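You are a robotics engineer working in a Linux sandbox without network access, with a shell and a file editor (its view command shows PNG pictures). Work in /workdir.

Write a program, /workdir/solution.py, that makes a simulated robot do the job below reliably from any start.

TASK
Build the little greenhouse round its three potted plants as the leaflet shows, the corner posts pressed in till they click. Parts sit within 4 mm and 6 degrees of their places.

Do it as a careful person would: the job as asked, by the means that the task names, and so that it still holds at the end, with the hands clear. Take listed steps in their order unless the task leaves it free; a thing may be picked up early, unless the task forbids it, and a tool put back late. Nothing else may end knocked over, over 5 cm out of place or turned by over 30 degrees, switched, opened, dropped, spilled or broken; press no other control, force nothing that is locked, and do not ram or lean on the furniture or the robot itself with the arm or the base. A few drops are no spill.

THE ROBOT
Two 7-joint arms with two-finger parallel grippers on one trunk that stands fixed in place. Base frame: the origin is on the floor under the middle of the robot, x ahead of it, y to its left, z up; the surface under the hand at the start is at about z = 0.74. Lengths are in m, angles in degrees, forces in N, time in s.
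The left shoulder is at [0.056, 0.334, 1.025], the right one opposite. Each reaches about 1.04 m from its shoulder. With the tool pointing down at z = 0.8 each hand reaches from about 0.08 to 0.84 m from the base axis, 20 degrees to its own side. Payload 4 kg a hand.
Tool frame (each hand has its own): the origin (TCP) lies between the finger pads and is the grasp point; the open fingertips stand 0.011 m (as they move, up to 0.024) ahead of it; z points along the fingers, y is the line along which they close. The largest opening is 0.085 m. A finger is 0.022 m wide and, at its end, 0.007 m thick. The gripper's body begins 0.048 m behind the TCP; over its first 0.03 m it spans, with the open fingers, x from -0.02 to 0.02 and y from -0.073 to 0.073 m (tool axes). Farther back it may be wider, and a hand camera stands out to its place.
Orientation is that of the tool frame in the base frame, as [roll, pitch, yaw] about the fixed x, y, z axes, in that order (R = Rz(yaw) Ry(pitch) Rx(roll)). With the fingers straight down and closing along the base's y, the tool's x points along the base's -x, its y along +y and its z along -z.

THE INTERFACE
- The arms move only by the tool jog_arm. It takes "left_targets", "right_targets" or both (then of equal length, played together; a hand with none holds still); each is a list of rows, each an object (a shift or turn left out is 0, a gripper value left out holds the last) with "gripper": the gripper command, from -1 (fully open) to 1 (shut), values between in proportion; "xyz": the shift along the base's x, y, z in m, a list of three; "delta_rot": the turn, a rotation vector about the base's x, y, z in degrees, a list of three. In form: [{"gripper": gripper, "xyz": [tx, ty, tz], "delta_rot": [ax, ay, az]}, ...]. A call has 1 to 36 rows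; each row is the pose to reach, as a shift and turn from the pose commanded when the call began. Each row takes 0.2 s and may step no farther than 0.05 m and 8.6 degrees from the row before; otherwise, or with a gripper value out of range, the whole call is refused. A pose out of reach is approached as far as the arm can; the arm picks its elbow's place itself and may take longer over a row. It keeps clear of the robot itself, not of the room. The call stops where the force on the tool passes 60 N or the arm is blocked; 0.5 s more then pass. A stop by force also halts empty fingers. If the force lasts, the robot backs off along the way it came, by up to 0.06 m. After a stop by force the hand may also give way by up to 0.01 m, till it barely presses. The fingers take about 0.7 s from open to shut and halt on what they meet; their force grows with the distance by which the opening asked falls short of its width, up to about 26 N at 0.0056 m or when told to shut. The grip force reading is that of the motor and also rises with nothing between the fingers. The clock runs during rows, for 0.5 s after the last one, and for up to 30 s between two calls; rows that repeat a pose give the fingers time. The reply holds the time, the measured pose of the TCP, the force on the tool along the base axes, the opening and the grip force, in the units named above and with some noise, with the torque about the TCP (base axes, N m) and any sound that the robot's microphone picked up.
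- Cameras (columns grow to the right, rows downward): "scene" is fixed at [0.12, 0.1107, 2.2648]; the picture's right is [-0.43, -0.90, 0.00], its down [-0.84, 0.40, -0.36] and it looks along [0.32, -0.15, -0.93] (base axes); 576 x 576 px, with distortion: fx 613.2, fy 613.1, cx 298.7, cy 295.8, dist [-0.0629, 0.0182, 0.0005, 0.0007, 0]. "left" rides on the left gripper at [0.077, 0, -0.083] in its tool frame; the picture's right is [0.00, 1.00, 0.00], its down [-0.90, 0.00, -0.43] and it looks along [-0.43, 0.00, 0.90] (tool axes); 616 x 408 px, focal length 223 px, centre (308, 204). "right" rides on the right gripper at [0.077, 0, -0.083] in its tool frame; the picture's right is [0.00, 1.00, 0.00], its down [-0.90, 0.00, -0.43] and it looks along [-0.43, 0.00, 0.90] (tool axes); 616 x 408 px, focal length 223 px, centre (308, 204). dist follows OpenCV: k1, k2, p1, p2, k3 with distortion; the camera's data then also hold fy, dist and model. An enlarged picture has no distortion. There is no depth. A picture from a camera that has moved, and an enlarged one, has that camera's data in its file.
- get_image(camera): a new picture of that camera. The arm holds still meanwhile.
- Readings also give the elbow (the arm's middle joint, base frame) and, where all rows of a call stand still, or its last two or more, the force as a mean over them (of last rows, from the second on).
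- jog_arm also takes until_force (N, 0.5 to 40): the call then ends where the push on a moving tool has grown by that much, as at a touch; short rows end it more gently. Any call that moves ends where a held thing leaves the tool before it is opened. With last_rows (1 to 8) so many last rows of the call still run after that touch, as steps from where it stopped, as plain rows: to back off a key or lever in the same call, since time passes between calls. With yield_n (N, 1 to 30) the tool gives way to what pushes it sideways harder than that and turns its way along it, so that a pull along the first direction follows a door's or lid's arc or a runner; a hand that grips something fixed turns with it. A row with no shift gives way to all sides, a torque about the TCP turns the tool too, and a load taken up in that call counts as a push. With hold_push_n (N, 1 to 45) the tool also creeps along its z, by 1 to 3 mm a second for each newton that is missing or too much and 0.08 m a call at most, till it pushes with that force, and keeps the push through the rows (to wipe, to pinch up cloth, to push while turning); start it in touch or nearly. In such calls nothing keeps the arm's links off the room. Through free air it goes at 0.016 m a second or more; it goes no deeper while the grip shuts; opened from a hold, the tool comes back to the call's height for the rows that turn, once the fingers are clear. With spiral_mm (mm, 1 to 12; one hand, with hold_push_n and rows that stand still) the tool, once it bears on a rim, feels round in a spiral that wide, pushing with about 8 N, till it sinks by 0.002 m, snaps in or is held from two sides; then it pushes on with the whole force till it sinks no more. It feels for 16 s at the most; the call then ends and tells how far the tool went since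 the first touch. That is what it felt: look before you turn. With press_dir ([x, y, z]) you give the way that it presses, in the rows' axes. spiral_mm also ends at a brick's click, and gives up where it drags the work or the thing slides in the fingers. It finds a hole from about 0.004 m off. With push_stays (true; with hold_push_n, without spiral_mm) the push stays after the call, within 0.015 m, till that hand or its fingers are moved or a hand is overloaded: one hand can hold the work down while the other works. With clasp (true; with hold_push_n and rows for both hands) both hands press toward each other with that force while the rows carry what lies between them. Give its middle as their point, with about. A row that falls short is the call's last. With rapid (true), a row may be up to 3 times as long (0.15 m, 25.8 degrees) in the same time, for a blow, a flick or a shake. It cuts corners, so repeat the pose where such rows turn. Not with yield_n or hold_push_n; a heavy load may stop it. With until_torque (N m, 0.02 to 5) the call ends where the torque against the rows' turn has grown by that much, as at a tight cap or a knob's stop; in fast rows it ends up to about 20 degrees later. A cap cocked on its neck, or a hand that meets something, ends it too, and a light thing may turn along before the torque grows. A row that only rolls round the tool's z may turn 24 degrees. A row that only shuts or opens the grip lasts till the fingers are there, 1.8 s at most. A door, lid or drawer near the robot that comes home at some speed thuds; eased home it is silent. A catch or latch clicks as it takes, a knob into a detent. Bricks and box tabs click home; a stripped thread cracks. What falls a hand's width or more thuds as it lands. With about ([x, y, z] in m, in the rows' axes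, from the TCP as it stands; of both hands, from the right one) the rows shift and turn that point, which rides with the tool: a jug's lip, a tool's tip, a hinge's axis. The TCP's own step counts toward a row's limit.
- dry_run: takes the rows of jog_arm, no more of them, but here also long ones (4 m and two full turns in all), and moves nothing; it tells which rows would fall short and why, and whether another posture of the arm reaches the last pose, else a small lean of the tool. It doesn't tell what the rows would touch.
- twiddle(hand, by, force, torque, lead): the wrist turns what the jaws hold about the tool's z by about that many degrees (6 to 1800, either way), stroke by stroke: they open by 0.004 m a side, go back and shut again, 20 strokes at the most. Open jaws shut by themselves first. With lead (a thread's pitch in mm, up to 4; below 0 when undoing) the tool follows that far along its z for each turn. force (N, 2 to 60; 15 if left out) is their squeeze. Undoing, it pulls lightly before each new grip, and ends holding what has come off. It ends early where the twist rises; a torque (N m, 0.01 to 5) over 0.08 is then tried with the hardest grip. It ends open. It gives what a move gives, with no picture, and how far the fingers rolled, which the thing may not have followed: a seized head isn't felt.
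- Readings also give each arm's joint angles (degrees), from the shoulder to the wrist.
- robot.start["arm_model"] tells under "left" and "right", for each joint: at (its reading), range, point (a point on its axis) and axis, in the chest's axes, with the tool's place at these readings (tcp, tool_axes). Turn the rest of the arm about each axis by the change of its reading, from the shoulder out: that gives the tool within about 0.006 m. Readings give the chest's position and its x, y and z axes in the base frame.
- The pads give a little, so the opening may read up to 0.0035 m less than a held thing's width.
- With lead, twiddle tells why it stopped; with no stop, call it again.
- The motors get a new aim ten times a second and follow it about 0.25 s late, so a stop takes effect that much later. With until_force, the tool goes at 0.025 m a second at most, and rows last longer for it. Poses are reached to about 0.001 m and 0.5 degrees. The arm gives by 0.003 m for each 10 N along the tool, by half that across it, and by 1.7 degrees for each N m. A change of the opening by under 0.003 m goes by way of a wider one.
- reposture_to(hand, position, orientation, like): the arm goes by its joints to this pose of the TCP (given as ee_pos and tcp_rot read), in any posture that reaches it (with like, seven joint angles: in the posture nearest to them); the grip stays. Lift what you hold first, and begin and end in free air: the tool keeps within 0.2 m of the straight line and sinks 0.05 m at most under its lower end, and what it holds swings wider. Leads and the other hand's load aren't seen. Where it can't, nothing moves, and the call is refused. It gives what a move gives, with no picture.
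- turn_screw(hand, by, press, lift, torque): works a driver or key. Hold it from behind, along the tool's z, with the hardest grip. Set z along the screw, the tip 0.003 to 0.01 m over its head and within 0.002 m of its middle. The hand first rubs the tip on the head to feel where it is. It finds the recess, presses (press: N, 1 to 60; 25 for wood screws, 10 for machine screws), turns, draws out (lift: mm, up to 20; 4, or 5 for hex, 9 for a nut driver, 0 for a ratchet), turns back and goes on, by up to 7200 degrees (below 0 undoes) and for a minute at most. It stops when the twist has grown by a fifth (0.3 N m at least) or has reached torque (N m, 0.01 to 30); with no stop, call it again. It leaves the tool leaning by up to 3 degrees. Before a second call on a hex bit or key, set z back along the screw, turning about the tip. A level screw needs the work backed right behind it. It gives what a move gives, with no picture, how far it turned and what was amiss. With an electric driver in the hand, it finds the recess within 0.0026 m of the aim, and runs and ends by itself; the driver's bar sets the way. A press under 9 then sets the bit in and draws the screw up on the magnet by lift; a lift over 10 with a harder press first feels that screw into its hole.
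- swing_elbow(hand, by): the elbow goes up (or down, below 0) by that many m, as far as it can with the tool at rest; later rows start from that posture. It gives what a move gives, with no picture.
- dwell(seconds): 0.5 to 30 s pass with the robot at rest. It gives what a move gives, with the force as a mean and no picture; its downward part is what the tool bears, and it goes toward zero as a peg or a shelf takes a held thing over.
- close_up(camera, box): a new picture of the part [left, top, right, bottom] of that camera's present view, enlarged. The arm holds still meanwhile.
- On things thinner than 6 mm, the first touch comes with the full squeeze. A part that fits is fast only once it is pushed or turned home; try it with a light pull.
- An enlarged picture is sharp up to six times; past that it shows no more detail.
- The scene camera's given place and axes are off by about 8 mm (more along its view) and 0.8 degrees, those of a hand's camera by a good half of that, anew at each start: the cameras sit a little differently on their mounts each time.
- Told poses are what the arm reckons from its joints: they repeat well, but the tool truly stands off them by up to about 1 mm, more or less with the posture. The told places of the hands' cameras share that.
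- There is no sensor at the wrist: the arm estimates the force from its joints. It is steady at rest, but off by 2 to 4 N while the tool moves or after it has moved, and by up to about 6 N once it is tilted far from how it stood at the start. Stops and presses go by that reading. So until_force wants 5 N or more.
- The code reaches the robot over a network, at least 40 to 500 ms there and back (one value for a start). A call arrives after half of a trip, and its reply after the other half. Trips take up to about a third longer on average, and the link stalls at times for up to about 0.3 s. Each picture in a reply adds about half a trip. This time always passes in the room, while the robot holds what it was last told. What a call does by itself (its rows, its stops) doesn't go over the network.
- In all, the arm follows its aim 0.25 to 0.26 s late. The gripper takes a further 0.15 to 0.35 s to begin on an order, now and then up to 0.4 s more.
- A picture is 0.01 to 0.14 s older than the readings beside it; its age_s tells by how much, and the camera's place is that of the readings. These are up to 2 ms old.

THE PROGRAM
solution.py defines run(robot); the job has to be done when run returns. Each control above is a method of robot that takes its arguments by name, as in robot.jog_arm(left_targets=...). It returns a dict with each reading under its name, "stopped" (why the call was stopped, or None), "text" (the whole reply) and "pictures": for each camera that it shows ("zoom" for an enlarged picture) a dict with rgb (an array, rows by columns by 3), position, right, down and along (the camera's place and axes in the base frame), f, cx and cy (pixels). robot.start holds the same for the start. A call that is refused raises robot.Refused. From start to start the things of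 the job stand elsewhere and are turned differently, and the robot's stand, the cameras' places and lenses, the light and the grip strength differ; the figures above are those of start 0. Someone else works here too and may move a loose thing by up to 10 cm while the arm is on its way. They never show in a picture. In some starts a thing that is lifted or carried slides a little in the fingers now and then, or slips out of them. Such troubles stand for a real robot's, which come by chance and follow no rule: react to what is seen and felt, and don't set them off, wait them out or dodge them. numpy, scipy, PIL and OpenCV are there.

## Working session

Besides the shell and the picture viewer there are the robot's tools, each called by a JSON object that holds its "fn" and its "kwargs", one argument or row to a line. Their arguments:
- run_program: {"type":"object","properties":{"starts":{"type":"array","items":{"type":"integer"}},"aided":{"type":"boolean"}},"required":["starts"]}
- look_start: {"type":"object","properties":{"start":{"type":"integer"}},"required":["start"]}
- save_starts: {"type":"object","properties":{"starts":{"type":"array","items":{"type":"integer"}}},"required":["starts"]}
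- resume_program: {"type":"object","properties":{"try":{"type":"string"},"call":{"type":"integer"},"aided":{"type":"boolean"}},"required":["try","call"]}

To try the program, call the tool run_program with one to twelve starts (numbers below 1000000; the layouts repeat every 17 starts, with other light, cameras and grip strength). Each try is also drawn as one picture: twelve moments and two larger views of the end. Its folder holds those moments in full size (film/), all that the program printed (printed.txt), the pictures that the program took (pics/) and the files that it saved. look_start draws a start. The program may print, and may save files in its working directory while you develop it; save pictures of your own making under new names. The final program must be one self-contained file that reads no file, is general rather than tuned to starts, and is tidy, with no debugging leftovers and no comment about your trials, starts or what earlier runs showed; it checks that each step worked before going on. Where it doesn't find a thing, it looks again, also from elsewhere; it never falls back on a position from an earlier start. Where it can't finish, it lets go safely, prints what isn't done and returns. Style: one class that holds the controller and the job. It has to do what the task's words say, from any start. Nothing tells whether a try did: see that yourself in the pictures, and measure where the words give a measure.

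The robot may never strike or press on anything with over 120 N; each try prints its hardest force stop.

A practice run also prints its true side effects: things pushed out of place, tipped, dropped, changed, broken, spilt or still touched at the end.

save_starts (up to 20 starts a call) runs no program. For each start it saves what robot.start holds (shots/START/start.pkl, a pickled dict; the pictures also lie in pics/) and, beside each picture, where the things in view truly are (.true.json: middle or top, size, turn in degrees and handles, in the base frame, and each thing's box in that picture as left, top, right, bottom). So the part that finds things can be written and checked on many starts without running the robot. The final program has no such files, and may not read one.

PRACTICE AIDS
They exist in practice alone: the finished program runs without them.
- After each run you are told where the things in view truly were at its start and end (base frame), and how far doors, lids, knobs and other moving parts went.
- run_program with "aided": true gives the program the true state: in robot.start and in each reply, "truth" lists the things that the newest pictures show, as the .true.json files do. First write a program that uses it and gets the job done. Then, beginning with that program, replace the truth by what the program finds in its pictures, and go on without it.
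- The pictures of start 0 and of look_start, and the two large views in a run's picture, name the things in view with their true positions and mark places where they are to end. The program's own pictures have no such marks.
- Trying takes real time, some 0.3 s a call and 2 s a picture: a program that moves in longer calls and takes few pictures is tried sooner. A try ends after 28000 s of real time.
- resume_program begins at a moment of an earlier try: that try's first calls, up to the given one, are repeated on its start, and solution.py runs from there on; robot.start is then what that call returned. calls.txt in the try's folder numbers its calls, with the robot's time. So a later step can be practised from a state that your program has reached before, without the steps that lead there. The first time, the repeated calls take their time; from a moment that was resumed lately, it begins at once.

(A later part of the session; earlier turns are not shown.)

```bash
cd /workdir; cat src/a_geometry.py src/b_shapes.py
```

```text
"""Builds the little greenhouse: pots, posts, wall panes, roof frame, roof panes, ridge cap.

Every part has a small 3-D model. The hand cameras are calibrated on the slate base; parts are
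found by colour and then measured by fitting the model's edges to enlarged pictures.
"""
from contextlib import suppress
from functools import lru_cache
from itertools import permutations, product
from types import SimpleNamespace as Record

import cv2
import numpy as np
from scipy.linalg import block_diag
from scipy.ndimage import gaussian_filter, maximum_filter1d
from scipy.optimize import least_squares
from scipy.spatial import ConvexHull
from scipy.spatial.transform import Rotation

MM = 0.001
DEG = np.pi / 180
UP = np.array([0.0, 0.0, 1.0])


# ---------------------------------------------------------------- rigid poses (4 x 4)

def pose(position=(0, 0, 0), rotation=None):
    matrix = np.eye(4)
    matrix[:3, 3] = position
    if rotation is not None:
        matrix[:3, :3] = rotation
    return matrix


def shift(x=0.0, y=0.0, z=0.0):
    return pose((x, y, z))


def spin(vector):
    """Rotation matrix of a rotation vector in radians."""
    return cv2.Rodrigues(np.array(vector, float))[0]


def rotvec(rotation):
    return Rotation.from_matrix(rotation).as_rotvec()


def turn(axis, degrees):
    return pose(rotation=spin(np.eye(3)["xyz".index(axis)] * degrees * DEG))


def inverse(matrix):
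    return pose(-matrix[:3, :3].T @ matrix[:3, 3], matrix[:3, :3].T)


def carry(matrix, points):
    return np.asarray(points) @ matrix[:3, :3].T + matrix[:3, 3]


def nudge(matrix, step):
    """The pose after a small shift and turn along its own axes."""
    return matrix @ pose(step[:3], spin(step[3:]))


def offset(first, second):
    """The step with which nudge leads from the first pose to the second."""
    between = inverse(first) @ second
    return np.r_[between[:3, 3], rotvec(between[:3, :3])]


def unit(vectors):
    return vectors / np.maximum(np.linalg.norm(vectors, axis=-1, keepdims=True), 1e-12)


def heading(matrix):
    return np.degrees(np.arctan2(matrix[1, 0], matrix[0, 0]))


def tilt(matrix):
    return np.degrees(np.arccos(np.clip(matrix[2, 2], -1, 1)))


def spread(along, across, height, roll, pitch, yaw):
    """Standard deviations of a pose along its own axes, given in mm and degrees."""
    return np.r_[np.array([along, across, height]) * MM, np.array([roll, pitch, yaw]) * DEG]


def own_axes(matrix, sigma):
    """Standard deviations along the outer axes, as those along the pose's own axes."""
    return np.sqrt(sigma.reshape(2, 3) ** 2 @ matrix[:3, :3] ** 2).ravel()


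def close(first, second, metres, degrees):
    step = offset(first, second)
    return np.linalg.norm(step[:3]) < metres and np.linalg.norm(step[3:]) < degrees * DEG


# ---------------------------------------------------------------- shapes made of convex solids (mm)

def block(xs, ys, zs):
    return list(product(xs, ys, zs))


def circle(radius, z, x=0.0, y=0.0, count=24):
    angles = np.arange(count) * 2 * np.pi / count
    return [(x + radius * np.cos(a), y + radius * np.sin(a), z) for a in angles]


def lathe(profile, x=0.0, y=0.0, count=24):
    return [point for radius, z in profile for point in circle(radius, z, x, y, count)]


def square(half, z, x=0.0, y=0.0):
    return [(x + half * i, y + half * j, z) for i, j in ((-1, -1), (1, -1), (1, 1), (-1, 1))]


def mirrored(points, flips=((1, 1), (-1, 1), (1, -1), (-1, -1))):
    return [np.array(points, float) * (i, j, 1) for i, j in flips]


def bulk(solids):
    """The bounding planes of convex solids, stacked, with the index of each solid's first."""
    planes = [np.unique(ConvexHull(np.array(s) * MM).equations.round(7), axis=0) for s in solids]
    return Record(planes=np.vstack(planes), first=np.cumsum([0] + [len(p) for p in planes[:-1]]))


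def distance(body, points):
    """How far points lie outside the solids (below 0: inside)."""
    heights = points @ body.planes[:, :3].T + body.planes[:, 3]
    return np.maximum.reduceat(heights, body.first, axis=1).min(axis=1)


def clearance(body, extent, points):
    """The least distance of points from the solids, which span the points extent; 0.01 m at the most."""
    near = ((points > extent.min(axis=0) - 0.01) & (points < extent.max(axis=0) + 0.01)).all(axis=1)
    return distance(body, points[near]).min() if near.any() else 0.01


def hides(body, points, eye):
    """Which points the solids hide from the eye."""
    start = points @ body.planes[:, :3].T + body.planes[:, 3]
    rate = (eye - points) @ body.planes[:, :3].T
    rate[np.abs(rate) < 1e-12] = 1e-12
    crossing = -start / rate
    enter = np.maximum.reduceat(np.where(rate < 0, crossing, 0), body.first, axis=1)
    leave = np.minimum.reduceat(np.where(rate > 0, crossing, 1), body.first, axis=1)
    return (np.maximum(enter, 0) < np.minimum(leave, 1)).any(axis=1)


def make_shape(colour, solids, holes=(), cover=(), lowest=-np.inf):
    """A part's model: its solids, and points along their edges with the two faces that meet there.

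    holes are outlines (anticlockwise, facing up); cover is solids that only hide things; edges
    under the height lowest are left out.
    """
    edges = []
    for corners in solids:
        hull = ConvexHull(np.array(corners) * MM)
        for i, neighbours in enumerate(hull.neighbors):
            for j in neighbours[neighbours > i]:
                normals = hull.equations[[i, j], :3]
                if normals[0] @ normals[1] < 0.9999:
                    ends = hull.points[np.intersect1d(hull.simplices[i], hull.simplices[j])]
                    edges.append((*ends, *normals, False))
    for outline in holes:
        outline = np.array(outline) * MM
        for a, b in zip(outline, np.roll(outline, -1, axis=0)):
            edges.append((a, b, UP, unit(np.cross(UP, b - a)), True))
    rows = []
    for a, b, one, other, is_hole in edges:
        count = max(1, int(1.2 * np.sqrt(np.linalg.norm(b - a) / MM)))
        rows += [np.r_[a + (b - a) * (k + 0.5) / count, unit(b - a), one, other, is_hole] for k in range(count)]
    rows = np.array([row for row in rows if row[2] > lowest * MM])
    body = bulk(solids)
    # Where solids join flush, or one lies inside another, there is no edge to see.
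    side = np.cross(rows[:, 3:6], rows[:, 6:9])
    angles = (np.arange(24) + 0.37) * np.pi / 12
    filled = sum(distance(body, rows[:, :3] + 0.2 * MM * (np.cos(a) * rows[:, 6:9] + np.sin(a) * side)) < 0
                 for a in angles)
    rounded = np.sum(rows[:, 6:9] * rows[:, 9:12], axis=1) > 0.85
    keep = (rows[:, 12] > 0) | np.where(rounded, filled <= 12, (filled != 12) & (filled < 22))
    rows, rounded = rows[keep], rounded[keep]
    return Record(points=rows[:, :3], tangents=rows[:, 3:6], one=rows[:, 6:9], other=rows[:, 9:12],
                  hole=rows[:, 12] > 0, rounded=rounded, colour=np.full(len(rows), colour), solid=body,
                  solids=[np.array(corners) * MM for corners in solids],
                  body=bulk([*solids, *cover]), corners=np.vstack([*solids, *cover]) * MM)


def merge(members):
    """One rigid model from (shape, pose) pairs."""
    def gather(key, move=lambda place, values: values):
        return np.concatenate([move(place, getattr(shape, key)) for shape, place in members])

    def rotate(place, vectors):
        return vectors @ place[:3, :3].T

    counts = np.cumsum([0] + [len(shape.body.planes) for shape, _ in members])
    body = Record(planes=np.vstack([shape.body.planes @ inverse(place) for shape, place in members]),
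                  first=np.concatenate([shape.body.first + n for (shape, _), n in zip(members, counts)]))
    return Record(points=gather("points", carry), tangents=gather("tangents", rotate), one=gather("one", rotate),
                  other=gather("other", rotate), hole=gather("hole"), rounded=gather("rounded"),
                  colour=gather("colour"), solid=members[0][0].solid, solids=members[0][0].solids, body=body,
                  corners=gather("corners", carry))


def pane_border(half_length, low, high, faces, border=6.7):
    """The four bars of a pane, as (x, across the pane, through it) triples."""
    inner = half_length - border
    return [block((-half_length, -inner), (low, high), faces), block((inner, half_length), (low, high), faces),
            block((-inner, inner), (low, low + border), faces), block((-inner, inner), (high - border, high), faces)]


def make_shapes():
    """The models. x runs along a part and z up; the origin is in the middle of the face that it sits on."""
    here, ends, sides = pose(), ((1, 1), (-1, 1)), ((1, 1), (1, -1))
    slab = [block((-120, 120), (-75, 75), (-22, 0))]
    sockets = [square(6.3, 0, x, y) for x in (-100, 100) for y in (-55, 55)]
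    rings = [circle(radius, 10, x)[::way] for x in (-60, 0, 60) for radius, way in ((20.1, 1), (23.9, -1))]
    rib = block((2.1, 9), (2.1, 9), (0, 85)) + block((3.4, 8), (3.4, 8), (95,))
    gable = [(x, y, z) for x in (103, 109) for y, z in ((-60, 0), (60, 0), (-60, 15.5), (60, 15.5), (0, 43))]
    ledge = [(x, y, z) for x in (91, 103) for y, z in ((-60, 0), (60, 0), (-60, 10.2), (60, 10.2), (0, 37))]
    shapes = {
        "base": merge([(make_shape("slate", slab, sockets), here),
                       (make_shape("any", [block((-1, 1), (-1, 1), (-9, -8))], rings,
                                   [lathe([(20, 0), (20, 3)], x, count=8) for x in (-60, 0, 60)]), here)]),
        "pot": make_shape("clay", [lathe([(17.5, 0.4), (21.3, 32.7)], count=36), lathe([(23, 32.7), (23, 42.5)], count=36)],
                          [circle(20.3, 42.5, count=36)], [lathe([(17, 46), (19, 54), (8, 67)], count=12)]),
        "post": make_shape("white", mirrored(rib) + [block((-4, 4), (-4, 4), (0, 95)),
                                                     square(6, 0) + square(6, -11.5) + square(4, -14),
                                                     lathe([(3.1, 95), (3.1, 98), (1.5, 102.3)], count=12)]),
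        "frame": make_shape("white", mirrored(gable, ends) + mirrored(ledge, ends)
                            + mirrored(block((-109, 109), (46, 64), (0, 8)), sides)
                            + mirrored(block((-109, 109), (60, 64), (8, 18)), sides)
                            + [block((-103, 103), (-7, 7), (27.5, 44))],
                            [circle(3.5, 44, x, count=12) for x in (-60, 60)]),
        "roof pane": merge([(make_shape("green", pane_border(101.5, -27, 27, (0, 3))), here),
                            (make_shape("any", [lathe([(7, 3), (7, 16.7), (5.8, 17.9)], count=16)]), here)]),
        "cap": make_shape("green", [block((-100, 100), (-11.9, 11.9), (0, 2.8)), block((-84.5, 84.5), (-4, 4), (2.8, 16.6))]
                          + [lathe([(3, 0), (3, -8.5), (1.3, -12)], x, count=12) for x in (-60, 60)])}
    for kind, half in (("long pane", 94.5), ("short pane", 49.5)):
        bars = [np.array(bar)[:, [0, 2, 1]] for bar in pane_border(half, 0, 93, (-1.5, 1.5))]
        shapes[kind] = make_shape("green", bars, lowest=25)
    return shapes


# How each kind is found and handled (mm and degrees). In the order in which they are sought.
#   rests: how it may lie: its turn, the height of what it lies on, and the yaws to try
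#   alike: turns about its middle after which it looks much the same from afar
#   turns: how many turns about its z leave it the same
#   grip:  the height at which it is gripped, its width there, the opening to take it and to leave it
#   tips:  how low the fingertips may go on it, the best first
#   yaws:  where the hand's camera may stand, seen from its x
#   play:  by how much it may have shifted and swung between the fingers, apart from sliding down
#   entry: the height over its seat from which it may touch
LEVEL = pose()
KINDS = {
    "base": Record(rests=[(LEVEL, 0, range(-180, 0, 5))], turns=2),
    "frame": Record(rests=[(LEVEL, 7, range(0, 180, 4))], alike=[],
                    turns=2, grip=(36, 14, 34, 30), tips=(14, 26), yaws=(0,), play=(1.5, 2), entry=8),
    "post": Record(rests=[*((LEVEL, 11, [yaw]) for yaw in (0, 30, 60)), (turn("y", 90), 4, range(0, 360, 10))],
                   alike=[("z", 45), ("x", 180), ("y", 180)],
                   turns=4, grip=(72, 18, 36, 32), tips=(56, 65), yaws=(0,), play=(1.5, 2), entry=14),
    "pot": Record(rests=[(LEVEL, 4, [0]), (turn("y", 80.3), 4, range(0, 360, 20))], alike=[],
                  turns=12, grip=(37.7, 46, 66, 60), tips=(14, 24), yaws=(0,), play=(1.5, 2), entry=10),
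    "roof pane": Record(rests=[(LEVEL, 4, range(0, 180, 3)), (LEVEL, 14, range(0, 180, 3))], alike=[("x", 180)],
                        turns=2, grip=(14, 14, 32, 28), tips=(5,), yaws=(90, 60, 120), play=(1.5, 2), entry=10),
    "cap": Record(rests=[(LEVEL, 5, range(0, 180, 3)), (turn("x", 49), 4, range(0, 360, 3))],
                  alike=[("x", roll) for roll in (-98, -49, 49, 98)],
                  turns=2, grip=(13, 8, 17, 17), tips=(5, 8), yaws=(0,), play=(3, 3.5), entry=12),
    "long pane": Record(rests=[(LEVEL, 9, range(0, 180, 3))], alike=[],
                        turns=2, grip=(83, 3, 20, 13), tips=(52, 60, 68), yaws=(0,), play=(0.7, 3.5), entry=103),
    "short pane": Record(rests=[(LEVEL, 9, range(0, 180, 5))], alike=[("y", 90)],
                         turns=2, grip=(83, 3, 20, 13), tips=(52, 60, 68), yaws=(0,), play=(0.7, 3.5), entry=103)}
WALL_PANES = ("long pane", "short pane")
EDGE_ON = (*WALL_PANES, "cap")    # the hand that holds these sees too little of them
LEANS = (-80, -45, -30, -15, 0, 12, 22, 30, 37, 45, 55, 70, 90)
PLANTS = {"ruby houseleek": (0.51, 0.305, 0.185), "white ghost plant": (0.335, 0.34, 0.325),
          "golden sedum": (0.475, 0.41, 0.115)}    # their shares of red, green and blue; from left to right


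def leaflet():
    """The seats in the order of the leaflet: what goes there, on which part, and where on it."""
    def seat(name, kind, on, x=0, y=0, z=0, turned=LEVEL, plant=None):
        return Record(name=name, kind=kind, on=on, place=shift(x * MM, y * MM, z * MM) @ turned, plant=plant, part=None)

    rows, ends = (("far", 1), ("near", -1)), (("right", 1), ("left", -1))
    return ([seat(f"potted {plant}", "pot", "base", x, plant=plant) for plant, x in zip(PLANTS, (-60, 0, 60))]
            + [seat(f"{row} {end} post", "post", "base", 100 * i, 55 * j) for row, j in rows for end, i in ends]
            + [seat(f"{end} wall pane", "short pane", "base", x=100 * i, turned=turn("z", 90)) for end, i in ends]
            + [seat(f"{row} wall pane", "long pane", "base", y=55 * j) for row, j in rows]
            + [seat("roof frame", "frame", "base", z=95)]
            + [seat(f"{row} roof pane", "roof pane", "frame", 0, 32.9 * j, 22.3, turn("x", -24 * j)) for row, j in rows]
            + [seat("ridge cap", "cap", "frame", z=44)])


def twins(kind):
    """The turns that leave a part the same."""
    count = KINDS[kind].turns
    flips = [LEVEL, shift(z=93 * MM) @ turn("x", 180)] if kind in WALL_PANES else [LEVEL]
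    return [flip @ turn("z", 360 * k / count) for flip in flips for k in range(count)]


def grasps(kind):
    """The ways to grip a kind: a cost, and the tool's pose in the part's frame."""
    spec = KINDS[kind]
    height, width = spec.grip[:2]
    for (rank, tips), yaw, lean in product(enumerate(spec.tips), spec.yaws, LEANS):
        slant = min(abs(lean), 55) * DEG
        beyond = (height - tips - 8 * np.sin(slant)) / np.cos(slant)
        yield (2 * rank + (yaw != spec.yaws[0]) + min(((lean - 15) / 20) ** 2, 5),
               upright_tool((0, 0, height * MM), yaw, lean) @ shift(z=beyond * MM - finger_reach(width * MM)))


def centred(hold, kind):
    """A part's pose in the tool frame once the fingers have drawn it to their middle."""
    return shift(y=-carry(hold, (0, 0, KINDS[kind].grip[0] * MM))[1]) @ hold


def finger_reach(gap):
    """How far the fingertips stand ahead of the TCP at this opening."""
    return 0.0238 - 0.0128 * (max(gap - 0.01, 0) / 0.075) ** 2.2


def gripper_solids(gap):
    """Fingers, links, palm, wrist and camera in the tool frame (mm)."""
    half, tip = gap / 2 / MM, finger_reach(gap) / MM
    pad = block((-11.2, 11.2), (half, half + 7.5), (tip - 38, tip - 3)) + block((-8, 8), (half, half + 7.5), (tip,))
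    back = block((-9, 9), (half + 7, half + 14), (tip - 48, tip - 8))
    link = block((-14, 14), (half + 5, half + 22), (tip - 42,)) + block((-19, 19), (5, 58 + half * 0.35), (-64, -80))
    sides = ((1, 1), (1, -1))
    return mirrored(pad, sides) + mirrored(back, sides) + mirrored(link, sides) + [
        block((-21, 21), (-40, 40), (-80, -50)), lathe([(40, -84), (46, -150), (46, -260)], count=8),
        block((52, 104), (-24, 24), (-125, -72))]


@lru_cache(maxsize=None)
def gripper_model(gap):
    """The gripper's solids, and points all over them."""
    solids, points = gripper_solids(gap), []
    for corners in solids:
        corners = np.array(corners) * MM
        pairs = ConvexHull(corners).simplices[:, [[0, 1], [1, 2], [0, 2]]].reshape(-1, 2)
        for a, b in corners[np.unique(np.sort(pairs, axis=1), axis=0)]:
            points.append(np.linspace(a, b, 2 + int(np.linalg.norm(b - a) / 0.016)))
    return Record(body=bulk(solids), skin=np.unique(np.vstack(points).round(4), axis=0))
```

```bash
cd /workdir; cat src/c_vision.py
```

```text
# ---------------------------------------------------------------- pictures

AREA = ((0.30, 0.88), (-0.60, 0.64))    # where things are sought: the ranges of x and y
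CELL, LAYER = 2.5 * MM, 4 * MM          # the grid on which they are sought
STRAY = 0.24                            # how far round the spot where it fell a part is sought at any tilt


def ramp(values, low, high):
    return np.clip((values - low) / (high - low), 0, 1)


def colour_share(rgb, colour):
    """How surely (0 to 1) white-balanced pixels have a colour."""
    total = rgb.sum(axis=-1) + 12
    red, green, blue = (rgb[..., k] / total for k in range(3))
    if colour == "green":
        return ramp(green - red, 0.015, 0.06) * ramp(green - blue, 0.0, 0.03)
    if colour == "white":
        return ramp(red - blue, 0.125, 0.075) * ramp(green - red, 0.04, 0.015) * ramp(total, 140, 220)
    if colour == "bright white":    # stands out against the slate too
        return colour_share(rgb, "white") * ramp(total, 250, 600)
    if colour == "slate":
        return ramp(red - blue, 0.10, 0.05) * ramp(green - red, 0.05, 0.025) * ramp(total, 100, 160)
    if colour == "clay":
        return ramp(red - 2 * green + blue, 0.07, 0.14) * ramp(red - green, 0.10, 0.16)
    return np.ones_like(total)


def project(view, points):
    local = carry(inverse(view.camera), points)
    return local[..., :2] / np.maximum(local[..., 2:], 0.01) * view.focal + view.centre


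def in_picture(view, pixels, margin=3):
    height, width = view.image.shape[:2]
    return ((pixels > margin) & (pixels < (width - 1 - margin, height - 1 - margin))).all(axis=-1)


def sample(image, pixels):
    pixels = pixels.astype(np.float32)
    return cv2.remap(image, pixels[..., 0], pixels[..., 1], cv2.INTER_LINEAR, borderMode=cv2.BORDER_REPLICATE)


def hidden(view, points, blockers):
    """Which points the camera's own gripper or one of the blockers (body, pose) hides."""
    result = np.zeros(len(points), bool)
    for body, place in [view.gripper] + list(blockers):
        back = inverse(place)
        result |= hides(body, carry(back, points), carry(back, view.camera[:3, 3]))
    return result


def edges_in_view(shape, place, view, blockers):
    """The model's visible edge points: pixel, normal (into the part), and how a nudge moves them."""
    eye = carry(inverse(place), view.camera[:3, 3])
    sight = unit(eye - shape.points)
    one, other = np.sum(shape.one * sight, axis=1), np.sum(shape.other * sight, axis=1)
    outline = (one * other < 0) & ~shape.hole
    wanted = np.where(shape.hole, one > 0.2, outline | ((one > 0) & (other > 0) & ~shape.rounded))
    wanted &= np.abs(np.sum(shape.tangents * sight, axis=1)) < 0.99
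    wanted &= in_picture(view, project(view, carry(place, shape.points)))
    index = np.flatnonzero(wanted)
    outward = unit(shape.one[index] + shape.other[index])
    lifted = shape.points[index] + 0.15 * MM * outward + 0.3 * MM * sight[index]
    seen = ~hides(shape.body, lifted, eye) & ~hidden(view, carry(place, lifted), blockers)
    index, outward = index[seen], outward[seen]
    points = shape.points[index]
    pixels = project(view, carry(place, points))
    along = unit(project(view, carry(place, points + 1e-5 * shape.tangents[index])) - pixels)
    normals = np.c_[-along[:, 1], along[:, 0]]
    slope = np.stack([np.sum((project(view, carry(place, points + 1e-5 * axis)) - pixels) * normals, axis=1)
                      for axis in np.eye(3)], axis=1) / 1e-5
    outward = np.where(shape.hole[index, None], shape.other[index], outward)
    sign = np.where(np.sum(slope * outward, axis=1) > 0, -1, 1)[:, None]
    normals, slope = normals * sign, slope * sign
    beyond = points + 0.6 * MM * outward
    free = (outline[index] & ~hides(shape.body, beyond, beyond - 0.3 * sight[index])) | shape.hole[index]
    return Record(points=points, pixels=pixels, normals=normals, outline=free, colour=shape.colour[index],
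                  jacobian=np.c_[slope, np.cross(points, slope)])


def edge_profiles(view, edges, reach):
    """Edge strength across each edge point, at half-pixel steps from -reach to reach pixels."""
    steps = np.arange(-2 * reach - 4, 2 * reach + 5) / 2
    line = edges.pixels[:, None] + edges.normals[:, None] * steps[None, :, None]
    along = edges.normals[:, None, ::-1] * (1, -1)
    rgb = sum(sample(view.image, line + k * along) for k in (-1.2, 0, 1.2)) / 3
    level = rgb[:, 4:-4].mean(axis=2) + 40
    contrast = np.linalg.norm(rgb[:, 5:-3] - rgb[:, 3:-5], axis=2) / level
    share = np.empty(rgb.shape[:2])
    for colour in np.unique(edges.colour):
        share[edges.colour == colour] = colour_share(rgb[edges.colour == colour], colour)
    inside, outside = np.maximum(share[:, 7:-1], share[:, 8:]), share[:, :-8]
    inside = np.maximum(inside, view.lenience)
    fitting = np.where(edges.outline[:, None], inside * (1 - 0.5 * outside),
                       0.6 * np.minimum(inside, np.maximum(outside, view.lenience)))
    return contrast, fitting


def search_pose(shape, place, views, sigma, blockers):
    """The nudge, within about 2.5 sigma, that puts the most model edges on picture edges."""
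    tables = []
    for view in views:
        edges = edges_in_view(shape, place, view, blockers)
        if len(edges.points):
            reach = int(np.clip(2.5 * np.percentile(np.linalg.norm(edges.jacobian * sigma, axis=1), 90), 4, 70))
            contrast, fitting = edge_profiles(view, edges, reach)
            peak = contrast / np.maximum(maximum_filter1d(contrast, 7, axis=1), 1e-6)
            strength = np.pad(contrast / (contrast + 0.05) * peak ** 2 * fitting, ((0, 0), (1, 1)))
            stride = 1 + len(edges.points) // 300
            tables.append((edges.jacobian[::stride].astype(np.float32), strength[::stride], reach))
    if not tables:
        return place
    random = np.random.default_rng(0)
    best, scale = np.zeros((1, 6)), 1.2
    while True:
        trials = best[random.integers(len(best), size=1500)] + random.normal(size=(1500, 6)) * sigma * scale
        trials = np.vstack([best, trials]).astype(np.float32)
        score, widest = -0.5 * np.sum((trials / sigma) ** 2, axis=1), 0
        for jacobian, strength, reach in tables:
            width = reach * scale / 8
            widest = max(widest, width)
            blurred = maximum_filter1d(strength, 2 * int(2 * width) + 1, axis=1)
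            blurred = cv2.GaussianBlur(blurred, (0, 0), sigmaX=max(width, 0.7), sigmaY=1e-3)
            column = np.clip((2 * (trials @ jacobian.T + reach) + 1.5).astype(np.int32), 0, strength.shape[1] - 1)
            score += blurred.ravel()[column + np.arange(len(strength)) * strength.shape[1]].sum(axis=1)
        best = trials[np.argsort(-score)[:30]]
        if widest < 0.2:
            return nudge(place, best[0].astype(float))
        scale *= 0.55


def match_edges(shape, place, view, blockers, reach):
    """The visible edge points with the offset (pixels) and weight of the nearest fitting picture edge."""
    edges = edges_in_view(shape, place, view, blockers)
    if not len(edges.points):
        edges.offset = edges.weight = np.zeros(0)
        return edges
    contrast, fitting = edge_profiles(view, edges, reach)
    steps = np.arange(-2 * reach + 1, 2 * reach) / 2
    before, middle, after = contrast[:, :-2], contrast[:, 1:-1], contrast[:, 2:]
    strength = middle / (middle + 0.05) * fitting[:, 1:-1] * ((middle >= before) & (middle > after) & (middle > 0.02))
    pick = np.arange(len(middle)), np.argmax(strength * np.exp(-(steps / reach) ** 2), axis=1)
    bend = np.minimum(before[pick] - 2 * middle[pick] + after[pick], -1e-6)
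    edges.offset = steps[pick[1]] + np.clip(0.25 * (before[pick] - after[pick]) / bend, -0.25, 0.25)
    edges.weight = strength[pick]
    return edges


def fit_pose(shape, guess, views, sigma, blockers=()):
    """Fits a model to pictures. Gives its pose, the share of its outline found, and how all its edges agree.

    Among several pictures each may shift a little, since the cameras' told poses do not quite agree.
    """
    place = search_pose(shape, guess, views, sigma, blockers)
    prior = np.r_[sigma, np.repeat([view.focal * (2e-3 if len(views) > 1 else 1e-6) for view in views], 2)]
    shifts = np.zeros((len(views), 2))
    for reach in (5, 4, 3, 2, 2):
        matches = [match_edges(shape, place, Record(**{**vars(view), "centre": view.centre + moved}), blockers, reach)
                   for view, moved in zip(views, shifts)]
        jacobian, found, weight, outline, points = (np.concatenate([getattr(m, key) for m in matches])
                                                    for key in ("jacobian", "offset", "weight", "outline", "points"))
        jacobian = np.c_[jacobian, block_diag(*[m.normals for m in matches])]
        step, drift = np.zeros(len(prior)), np.r_[offset(guess, place), shifts.ravel()]
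        for _ in range(4):
            trust = weight / (1 + ((found - jacobian @ step) / (0.3 * reach)) ** 2) ** 2
            information = jacobian.T @ (jacobian * trust[:, None]) + np.diag(prior ** -2.0)
            step = np.linalg.solve(information, jacobian.T @ (trust * found) - drift / prior ** 2)
        place, shifts = nudge(place, step[:6]), shifts + step[6:].reshape(-1, 2)
    miss = np.abs(found - jacobian @ step)
    hit = ((miss < 1.2) & (weight > 0.1))[outline]
    facing, ahead = unit(jacobian[outline, :3]) ** 2, points[outline, :2] > 0
    sides = np.c_[facing[:, :2] * ahead, facing[:, :2] * ~ahead, facing[:, 2]]
    weakest = ((hit @ sides + 2) / (sides.sum(axis=0) + 3)).min()
    return Record(pose=place, quality=min(hit.sum() / max(len(hit), 20), 0.15 + 1.2 * weakest),
                  agreement=weight @ np.exp(-miss ** 2) / max(len(miss), 20), matches=matches)


def cover(view, shape, place):
    """Marks the pixels that a model takes up as no longer clear."""
    for corners in shape.solids:
        outline = cv2.convexHull(np.rint(project(view, carry(place, corners))).astype(np.int32))
        cv2.fillConvexPoly(view.clear, outline, 0)


def colour_maps(views, colour):
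    """Each view with a picture of two layers: its share of a colour, and where it is clear."""
    return [(view, np.dstack([colour_share(view.image, colour) * view.clear, view.clear]).astype(np.float32))
            for view in views]


def colour_at(maps, points):
    """The mean share of the colour at these points."""
    total = sum(sample(image, pixels[None])[0] * in_picture(view, pixels)[:, None]
                for view, image in maps for pixels in [project(view, points)])
    return np.mean(total[:, 0] / np.maximum(total[:, 1], 1))


def colour_layer(maps, corner, rows, columns, witnesses=1):
    """The share of the colour on a level grid that begins at the corner; rows go along x.

    It counts for less where fewer pictures than witnesses show the place.
    """
    total = 0
    for view, image in maps:
        lens = np.r_[np.c_[view.focal * np.eye(2), view.centre], [UP]]
        plane = lens @ inverse(view.camera)[:3] @ np.c_[(0, CELL, 0, 0), (CELL, 0, 0, 0), (*corner, 1)]
        total = total + cv2.warpPerspective(image, plane, (columns, rows), flags=cv2.INTER_LINEAR | cv2.WARP_INVERSE_MAP)
    return cv2.GaussianBlur(total[..., 0] / np.maximum(total[..., 1], witnesses), (0, 0), 0.7)


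def scattered(points, count=40):
    """So many of the points, spread as widely as can be."""
    chosen = [points[0]]
    gaps = np.full(len(points), np.inf)
    while len(chosen) < count:
        gaps = np.minimum(gaps, np.linalg.norm(points - chosen[-1], axis=1))
        chosen.append(points[gaps.argmax()])
    return np.array(chosen)


def probes(shape, resting=None):
    """Points in a model's solids, and points just outside them: beside them, if it is known how it rests."""
    random = np.random.default_rng(0)
    if resting is None:
        cloud = random.uniform(shape.corners.min(axis=0) - 9 * MM, shape.corners.max(axis=0) + 9 * MM, (40000, 3))
    else:
        cloud = shape.points[random.integers(len(shape.points), size=4000)] + random.normal(size=(4000, 3)) * 4 * MM
    depth = distance(shape.solid, cloud)
    beside = resting is None or ~hides(shape.solid, cloud - resting[2, :3], cloud + resting[2, :3])
    return (scattered(cloud[(depth < -0.9 * MM) & (depth > -3 * MM)]),
            scattered(cloud[beside & (depth > 6 * MM) & (depth < 9 * MM)]))


def propose(shape, rests, maps, count):
    """The poses where a colour best fills the model and not its rim. rests holds (pose, yaws) pairs."""
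    margin = int(0.16 / CELL)
    xs, ys = (np.arange(low - margin * CELL, high + margin * CELL, CELL) for low, high in AREA)
    rows, columns = len(xs) - 2 * margin, len(ys) - 2 * margin
    layers, proposals = {}, []

    def layer(level):
        if level not in layers:
            layers[level] = colour_layer(maps, (xs[0], ys[0], level * LAYER), len(xs), len(ys))
        return layers[level]

    for resting, yaws in rests:
        best, best_yaw = np.full((rows, columns), -np.inf, np.float32), np.zeros((rows, columns))
        inside, outside = probes(shape, resting)
        for yaw in yaws:
            score = np.zeros((rows, columns), np.float32)
            for points, add in ((inside, np.add), (outside, np.subtract)):
                cells = np.rint(carry(turn("z", yaw) @ resting, points) / (CELL, CELL, LAYER)).astype(int)
                for i, j, level in cells + (margin, margin, 0):
                    add(score, layer(level)[i:i + rows, j:j + columns], out=score)
            best_yaw[score > best] = yaw
            np.maximum(best, score, out=best)
        peaks = np.argwhere(best == cv2.dilate(best, np.ones((11, 11))))
        for i, j in peaks[np.argsort(-best[tuple(peaks.T)])[:count]]:
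            place = shift(xs[i + margin], ys[j + margin]) @ turn("z", best_yaw[i, j]) @ resting
            proposals.append((best[i, j] / len(inside), place))
    least = max(0.08, 0.3 * max(score for score, _ in proposals))
    return [place for score, place in proposals if score > least]


def tumble(shape, maps, spot, count):
    """The poses at any tilt, near a spot on the table, where a colour best fills the model and not its rim."""
    random, cell = np.random.default_rng(0), np.array([CELL, CELL, LAYER])
    corner, size = spot - (STRAY, STRAY, 0), (np.array([2 * STRAY, 2 * STRAY, 0.2]) / cell).astype(int)
    sharp = np.dstack([colour_layer(maps, corner + k * LAYER * UP, *size[:2], 3) for k in range(size[2])])
    sharp[[0, -1]] = sharp[:, [0, -1]] = sharp[..., -1] = 0
    blurred = gaussian_filter(sharp, (1.5, 1.5, 0.7))
    odds = np.maximum(sharp - gaussian_filter(sharp, (5, 5, 0)), 1e-3).ravel().astype(float) ** 4
    inside, outside = probes(shape)
    middle, variance = inside.mean(axis=0), inside.var(axis=0)
    levers = np.sqrt(variance.sum() - variance) + 5 * MM

    def scores(turns, places, field):
        points = (np.vstack([inside, outside]) - middle) @ turns.as_matrix().transpose(0, 2, 1) + places[:, None]
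        shares = field[tuple(np.clip(np.rint(points / cell).astype(int), 0, size - 1).T)]
        sunk = np.maximum(-points[:, :len(inside), 2].min(axis=1), 0)
        return shares[:len(inside)].mean(axis=0) - shares[len(inside):].mean(axis=0) - 30 * sunk

    turns = Rotation.random(60000, random)
    seeds = np.c_[np.unravel_index(random.choice(sharp.size, len(turns), p=odds / odds.sum()), size)] * cell
    places = seeds - turns.apply(random.choice(inside - middle, len(turns)))
    keep = np.argsort(-scores(turns, places, blurred))[:500]
    for step in np.geomspace(10, 1, 40) * MM:    # each of these climbs by itself
        steps = random.normal(size=(20 * len(keep), 6)) * np.tile(np.linspace(0, step, 20), len(keep))[:, None]
        parents = keep.repeat(20)
        turns, places = turns[parents] * Rotation.from_rotvec(steps[:, 3:] / levers), places[parents] + steps[:, :3]
        merit = scores(turns, places, blurred if step > 3 * MM else sharp)
        keep = 20 * np.arange(len(keep)) + merit.reshape(-1, 20).argmax(axis=1)
    chosen = []
    for k in keep[np.argsort(-merit[keep])]:
        if all(np.linalg.norm(places[k] - places[other]) > 0.012 for other in chosen):
            chosen.append(k)
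    return [pose(corner + places[k], turns[k].as_matrix()) @ pose(-middle) for k in chosen[:count]]
```

```bash
cd /workdir; cat src/d_arms.py
```

```text
# ---------------------------------------------------------------- arms

DOWN = pose(rotation=np.diag([1.0, -1.0, -1.0]))    # fingers down, camera on the far side


def upright_tool(position, yaw=0.0, lean=0.0):
    """A tool pose; with lean above 0 the fingers point toward the camera's side."""
    return pose(position) @ turn("z", yaw) @ DOWN @ turn("y", lean)


def swing_and_yaw(tool):
    """Splits an orientation into a yaw about the vertical and the swing away from it."""
    axis = np.cross(-UP, tool[:3, 2])
    swing = unit(axis) * np.arctan2(np.linalg.norm(axis), -tool[2, 2])
    return swing, heading(pose(rotation=spin(-swing)) @ tool)


def path(start, end, stride, yaw=None):
    """Poses from start to end, a row apart. The hand never rolls through camera-toward-the-robot."""
    (swing, start_yaw), (end_swing, end_yaw) = swing_and_yaw(start), swing_and_yaw(end)
    if yaw is not None:
        start_yaw += 360 * round((yaw - start_yaw) / 360)
    if abs((end_yaw - start_yaw + 180) % 360 - 180) < 30 and yaw is None:
        end_yaw = start_yaw + (end_yaw - start_yaw + 180) % 360 - 180
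    angle = np.linalg.norm(end_swing - swing) / DEG + abs(end_yaw - start_yaw)
    count = 1 + int(np.linalg.norm(end[:3, 3] - start[:3, 3]) / stride + angle / 8.4)    # the last joint may need both
    return [pose(start[:3, 3] + (end - start)[:3, 3] * t, spin(swing + (end_swing - swing) * t))
            @ turn("z", start_yaw + (end_yaw - start_yaw) * t) @ DOWN for t in np.arange(1, count + 1) / count]


def make_arm(start, hand):
    model, chest = start["arm_model"][hand], pose(start["chest position"], np.array(start["chest axes"]).T)
    points = carry(chest, model["point"])
    tool = chest @ pose(model["tcp"], Rotation.from_matrix(np.array(model["tool_axes"]).T).as_matrix())
    return Record(at=np.radians(model["at"]), limits=np.radians(model["range"]), points=points, tool=tool,
                  axes=unit(np.array(model["axis"]) @ chest[:3, :3].T), way=np.sign(model["axis"][0][2]),
                  lengths=np.linalg.norm(np.diff([points[1], points[3], points[5], tool[:3, 3]], axis=0), axis=1))


def forward(arm, joints):
    """The tool's pose, the joints' places and the Jacobian at these joint angles."""
    chain, points, axes = pose(), [], []
    for point, axis, angle in zip(arm.points, arm.axes, joints - arm.at):
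        points.append(carry(chain, point))
        axes.append(chain[:3, :3] @ axis)
        rotation = spin(axis * angle)
        chain = chain @ pose(point - rotation @ point, rotation)
    tool, points, axes = chain @ arm.tool, np.array(points), np.array(axes)
    return tool, points, np.vstack([np.cross(axes, tool[:3, 3] - points).T, axes.T])


def follow(arm, joints, target):
    """The joints after a jog to a near pose (least joint motion), the joints' places, and the miss."""
    for _ in range(4):
        tool, points, jacobian = forward(arm, joints)
        error = np.r_[(target - tool)[:3, 3], rotvec(target[:3, :3] @ tool[:3, :3].T)]
        joints = joints + jacobian.T @ np.linalg.solve(jacobian @ jacobian.T + 1e-4 * np.eye(6), error)
        joints = np.clip(joints, *arm.limits.T)
    return joints, points, np.linalg.norm(error * (1, 1, 1, 0.1, 0.1, 0.1))


def swivel(points):
    """By how many degrees the elbow has swung round from straight up, given the joints' places."""
    line = unit(points[5] - points[1])
    return np.degrees(np.arccos(np.clip(unit(np.cross(line, points[3] - points[1])) @ unit(np.cross(line, UP)), -1, 1)))


def links(elbow, wrist, tool):
    """Points along the forearm and the hand, and in the hand's camera."""
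    return np.vstack([np.linspace(elbow, wrist, 4), np.linspace(wrist, tool[:3, 3], 5), carry(tool, (0.06, 0, -0.1))])


def apart(first, second):
    return np.linalg.norm(first[:, None] - second, axis=2).min()


def elbow_up(arm, tool):
    """Joint angles (degrees) that reach a pose with the elbow straight up, and the elbow's and wrist's places."""
    upper, lower, hand = arm.lengths
    wrist = tool[:3, 3] - hand * tool[:3, 2]
    line = wrist - arm.points[1]
    span = np.clip(np.linalg.norm(line), upper - lower + MM, upper + lower - 1e-6)
    azimuth = np.arctan2(line[1], line[0])
    rise = np.arctan2(line[2], np.hypot(*line[:2])) + np.arccos((upper ** 2 + span ** 2 - lower ** 2) / (2 * upper * span))
    bend = np.pi - np.arccos((upper ** 2 + lower ** 2 - span ** 2) / (2 * upper * lower))
    forearm = spin(UP * azimuth) @ (np.cos(rise - bend), 0, np.sin(rise - bend))
    elbow_axis, wrist_axis = spin(UP * azimuth)[:, 1], unit(np.cross(forearm, tool[:3, 2]))

    def angle(first, second, about):
        return np.arctan2(np.cross(first, second) @ about, first @ second)
    return np.degrees([arm.way * azimuth, np.pi / 2 - rise, 0, bend, -arm.way * angle(elbow_axis, wrist_axis, forearm),
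                       angle(forearm, tool[:3, 2], wrist_axis),
                       -arm.way * angle(wrist_axis, -tool[:3, 1], tool[:3, 2])]), wrist - lower * forearm, wrist


def strain(arm, tool):
    """How awkward a pose is for the arm: 0 when easy, above about 10 when out of the question."""
    joints, elbow, wrist = elbow_up(arm, tool)
    stretch = np.linalg.norm(wrist - arm.points[1]) - arm.lengths[:2].sum()
    excess = np.array([(stretch + 0.035) / 0.008, (joints[3] - 130) / 2.3, (abs(joints[4]) - 90) / 20,
                       (24 - joints[5]) / 6, (joints[5] - 100) / 4, (abs(joints[6]) - 135) / 9,
                       (arm.wall + 0.13 - wrist[1]) / 0.012, (0.26 - apart(links(elbow, wrist, tool), arm.other)) / 0.015])
    return np.sum(np.maximum(excess, 0) ** 2)
```

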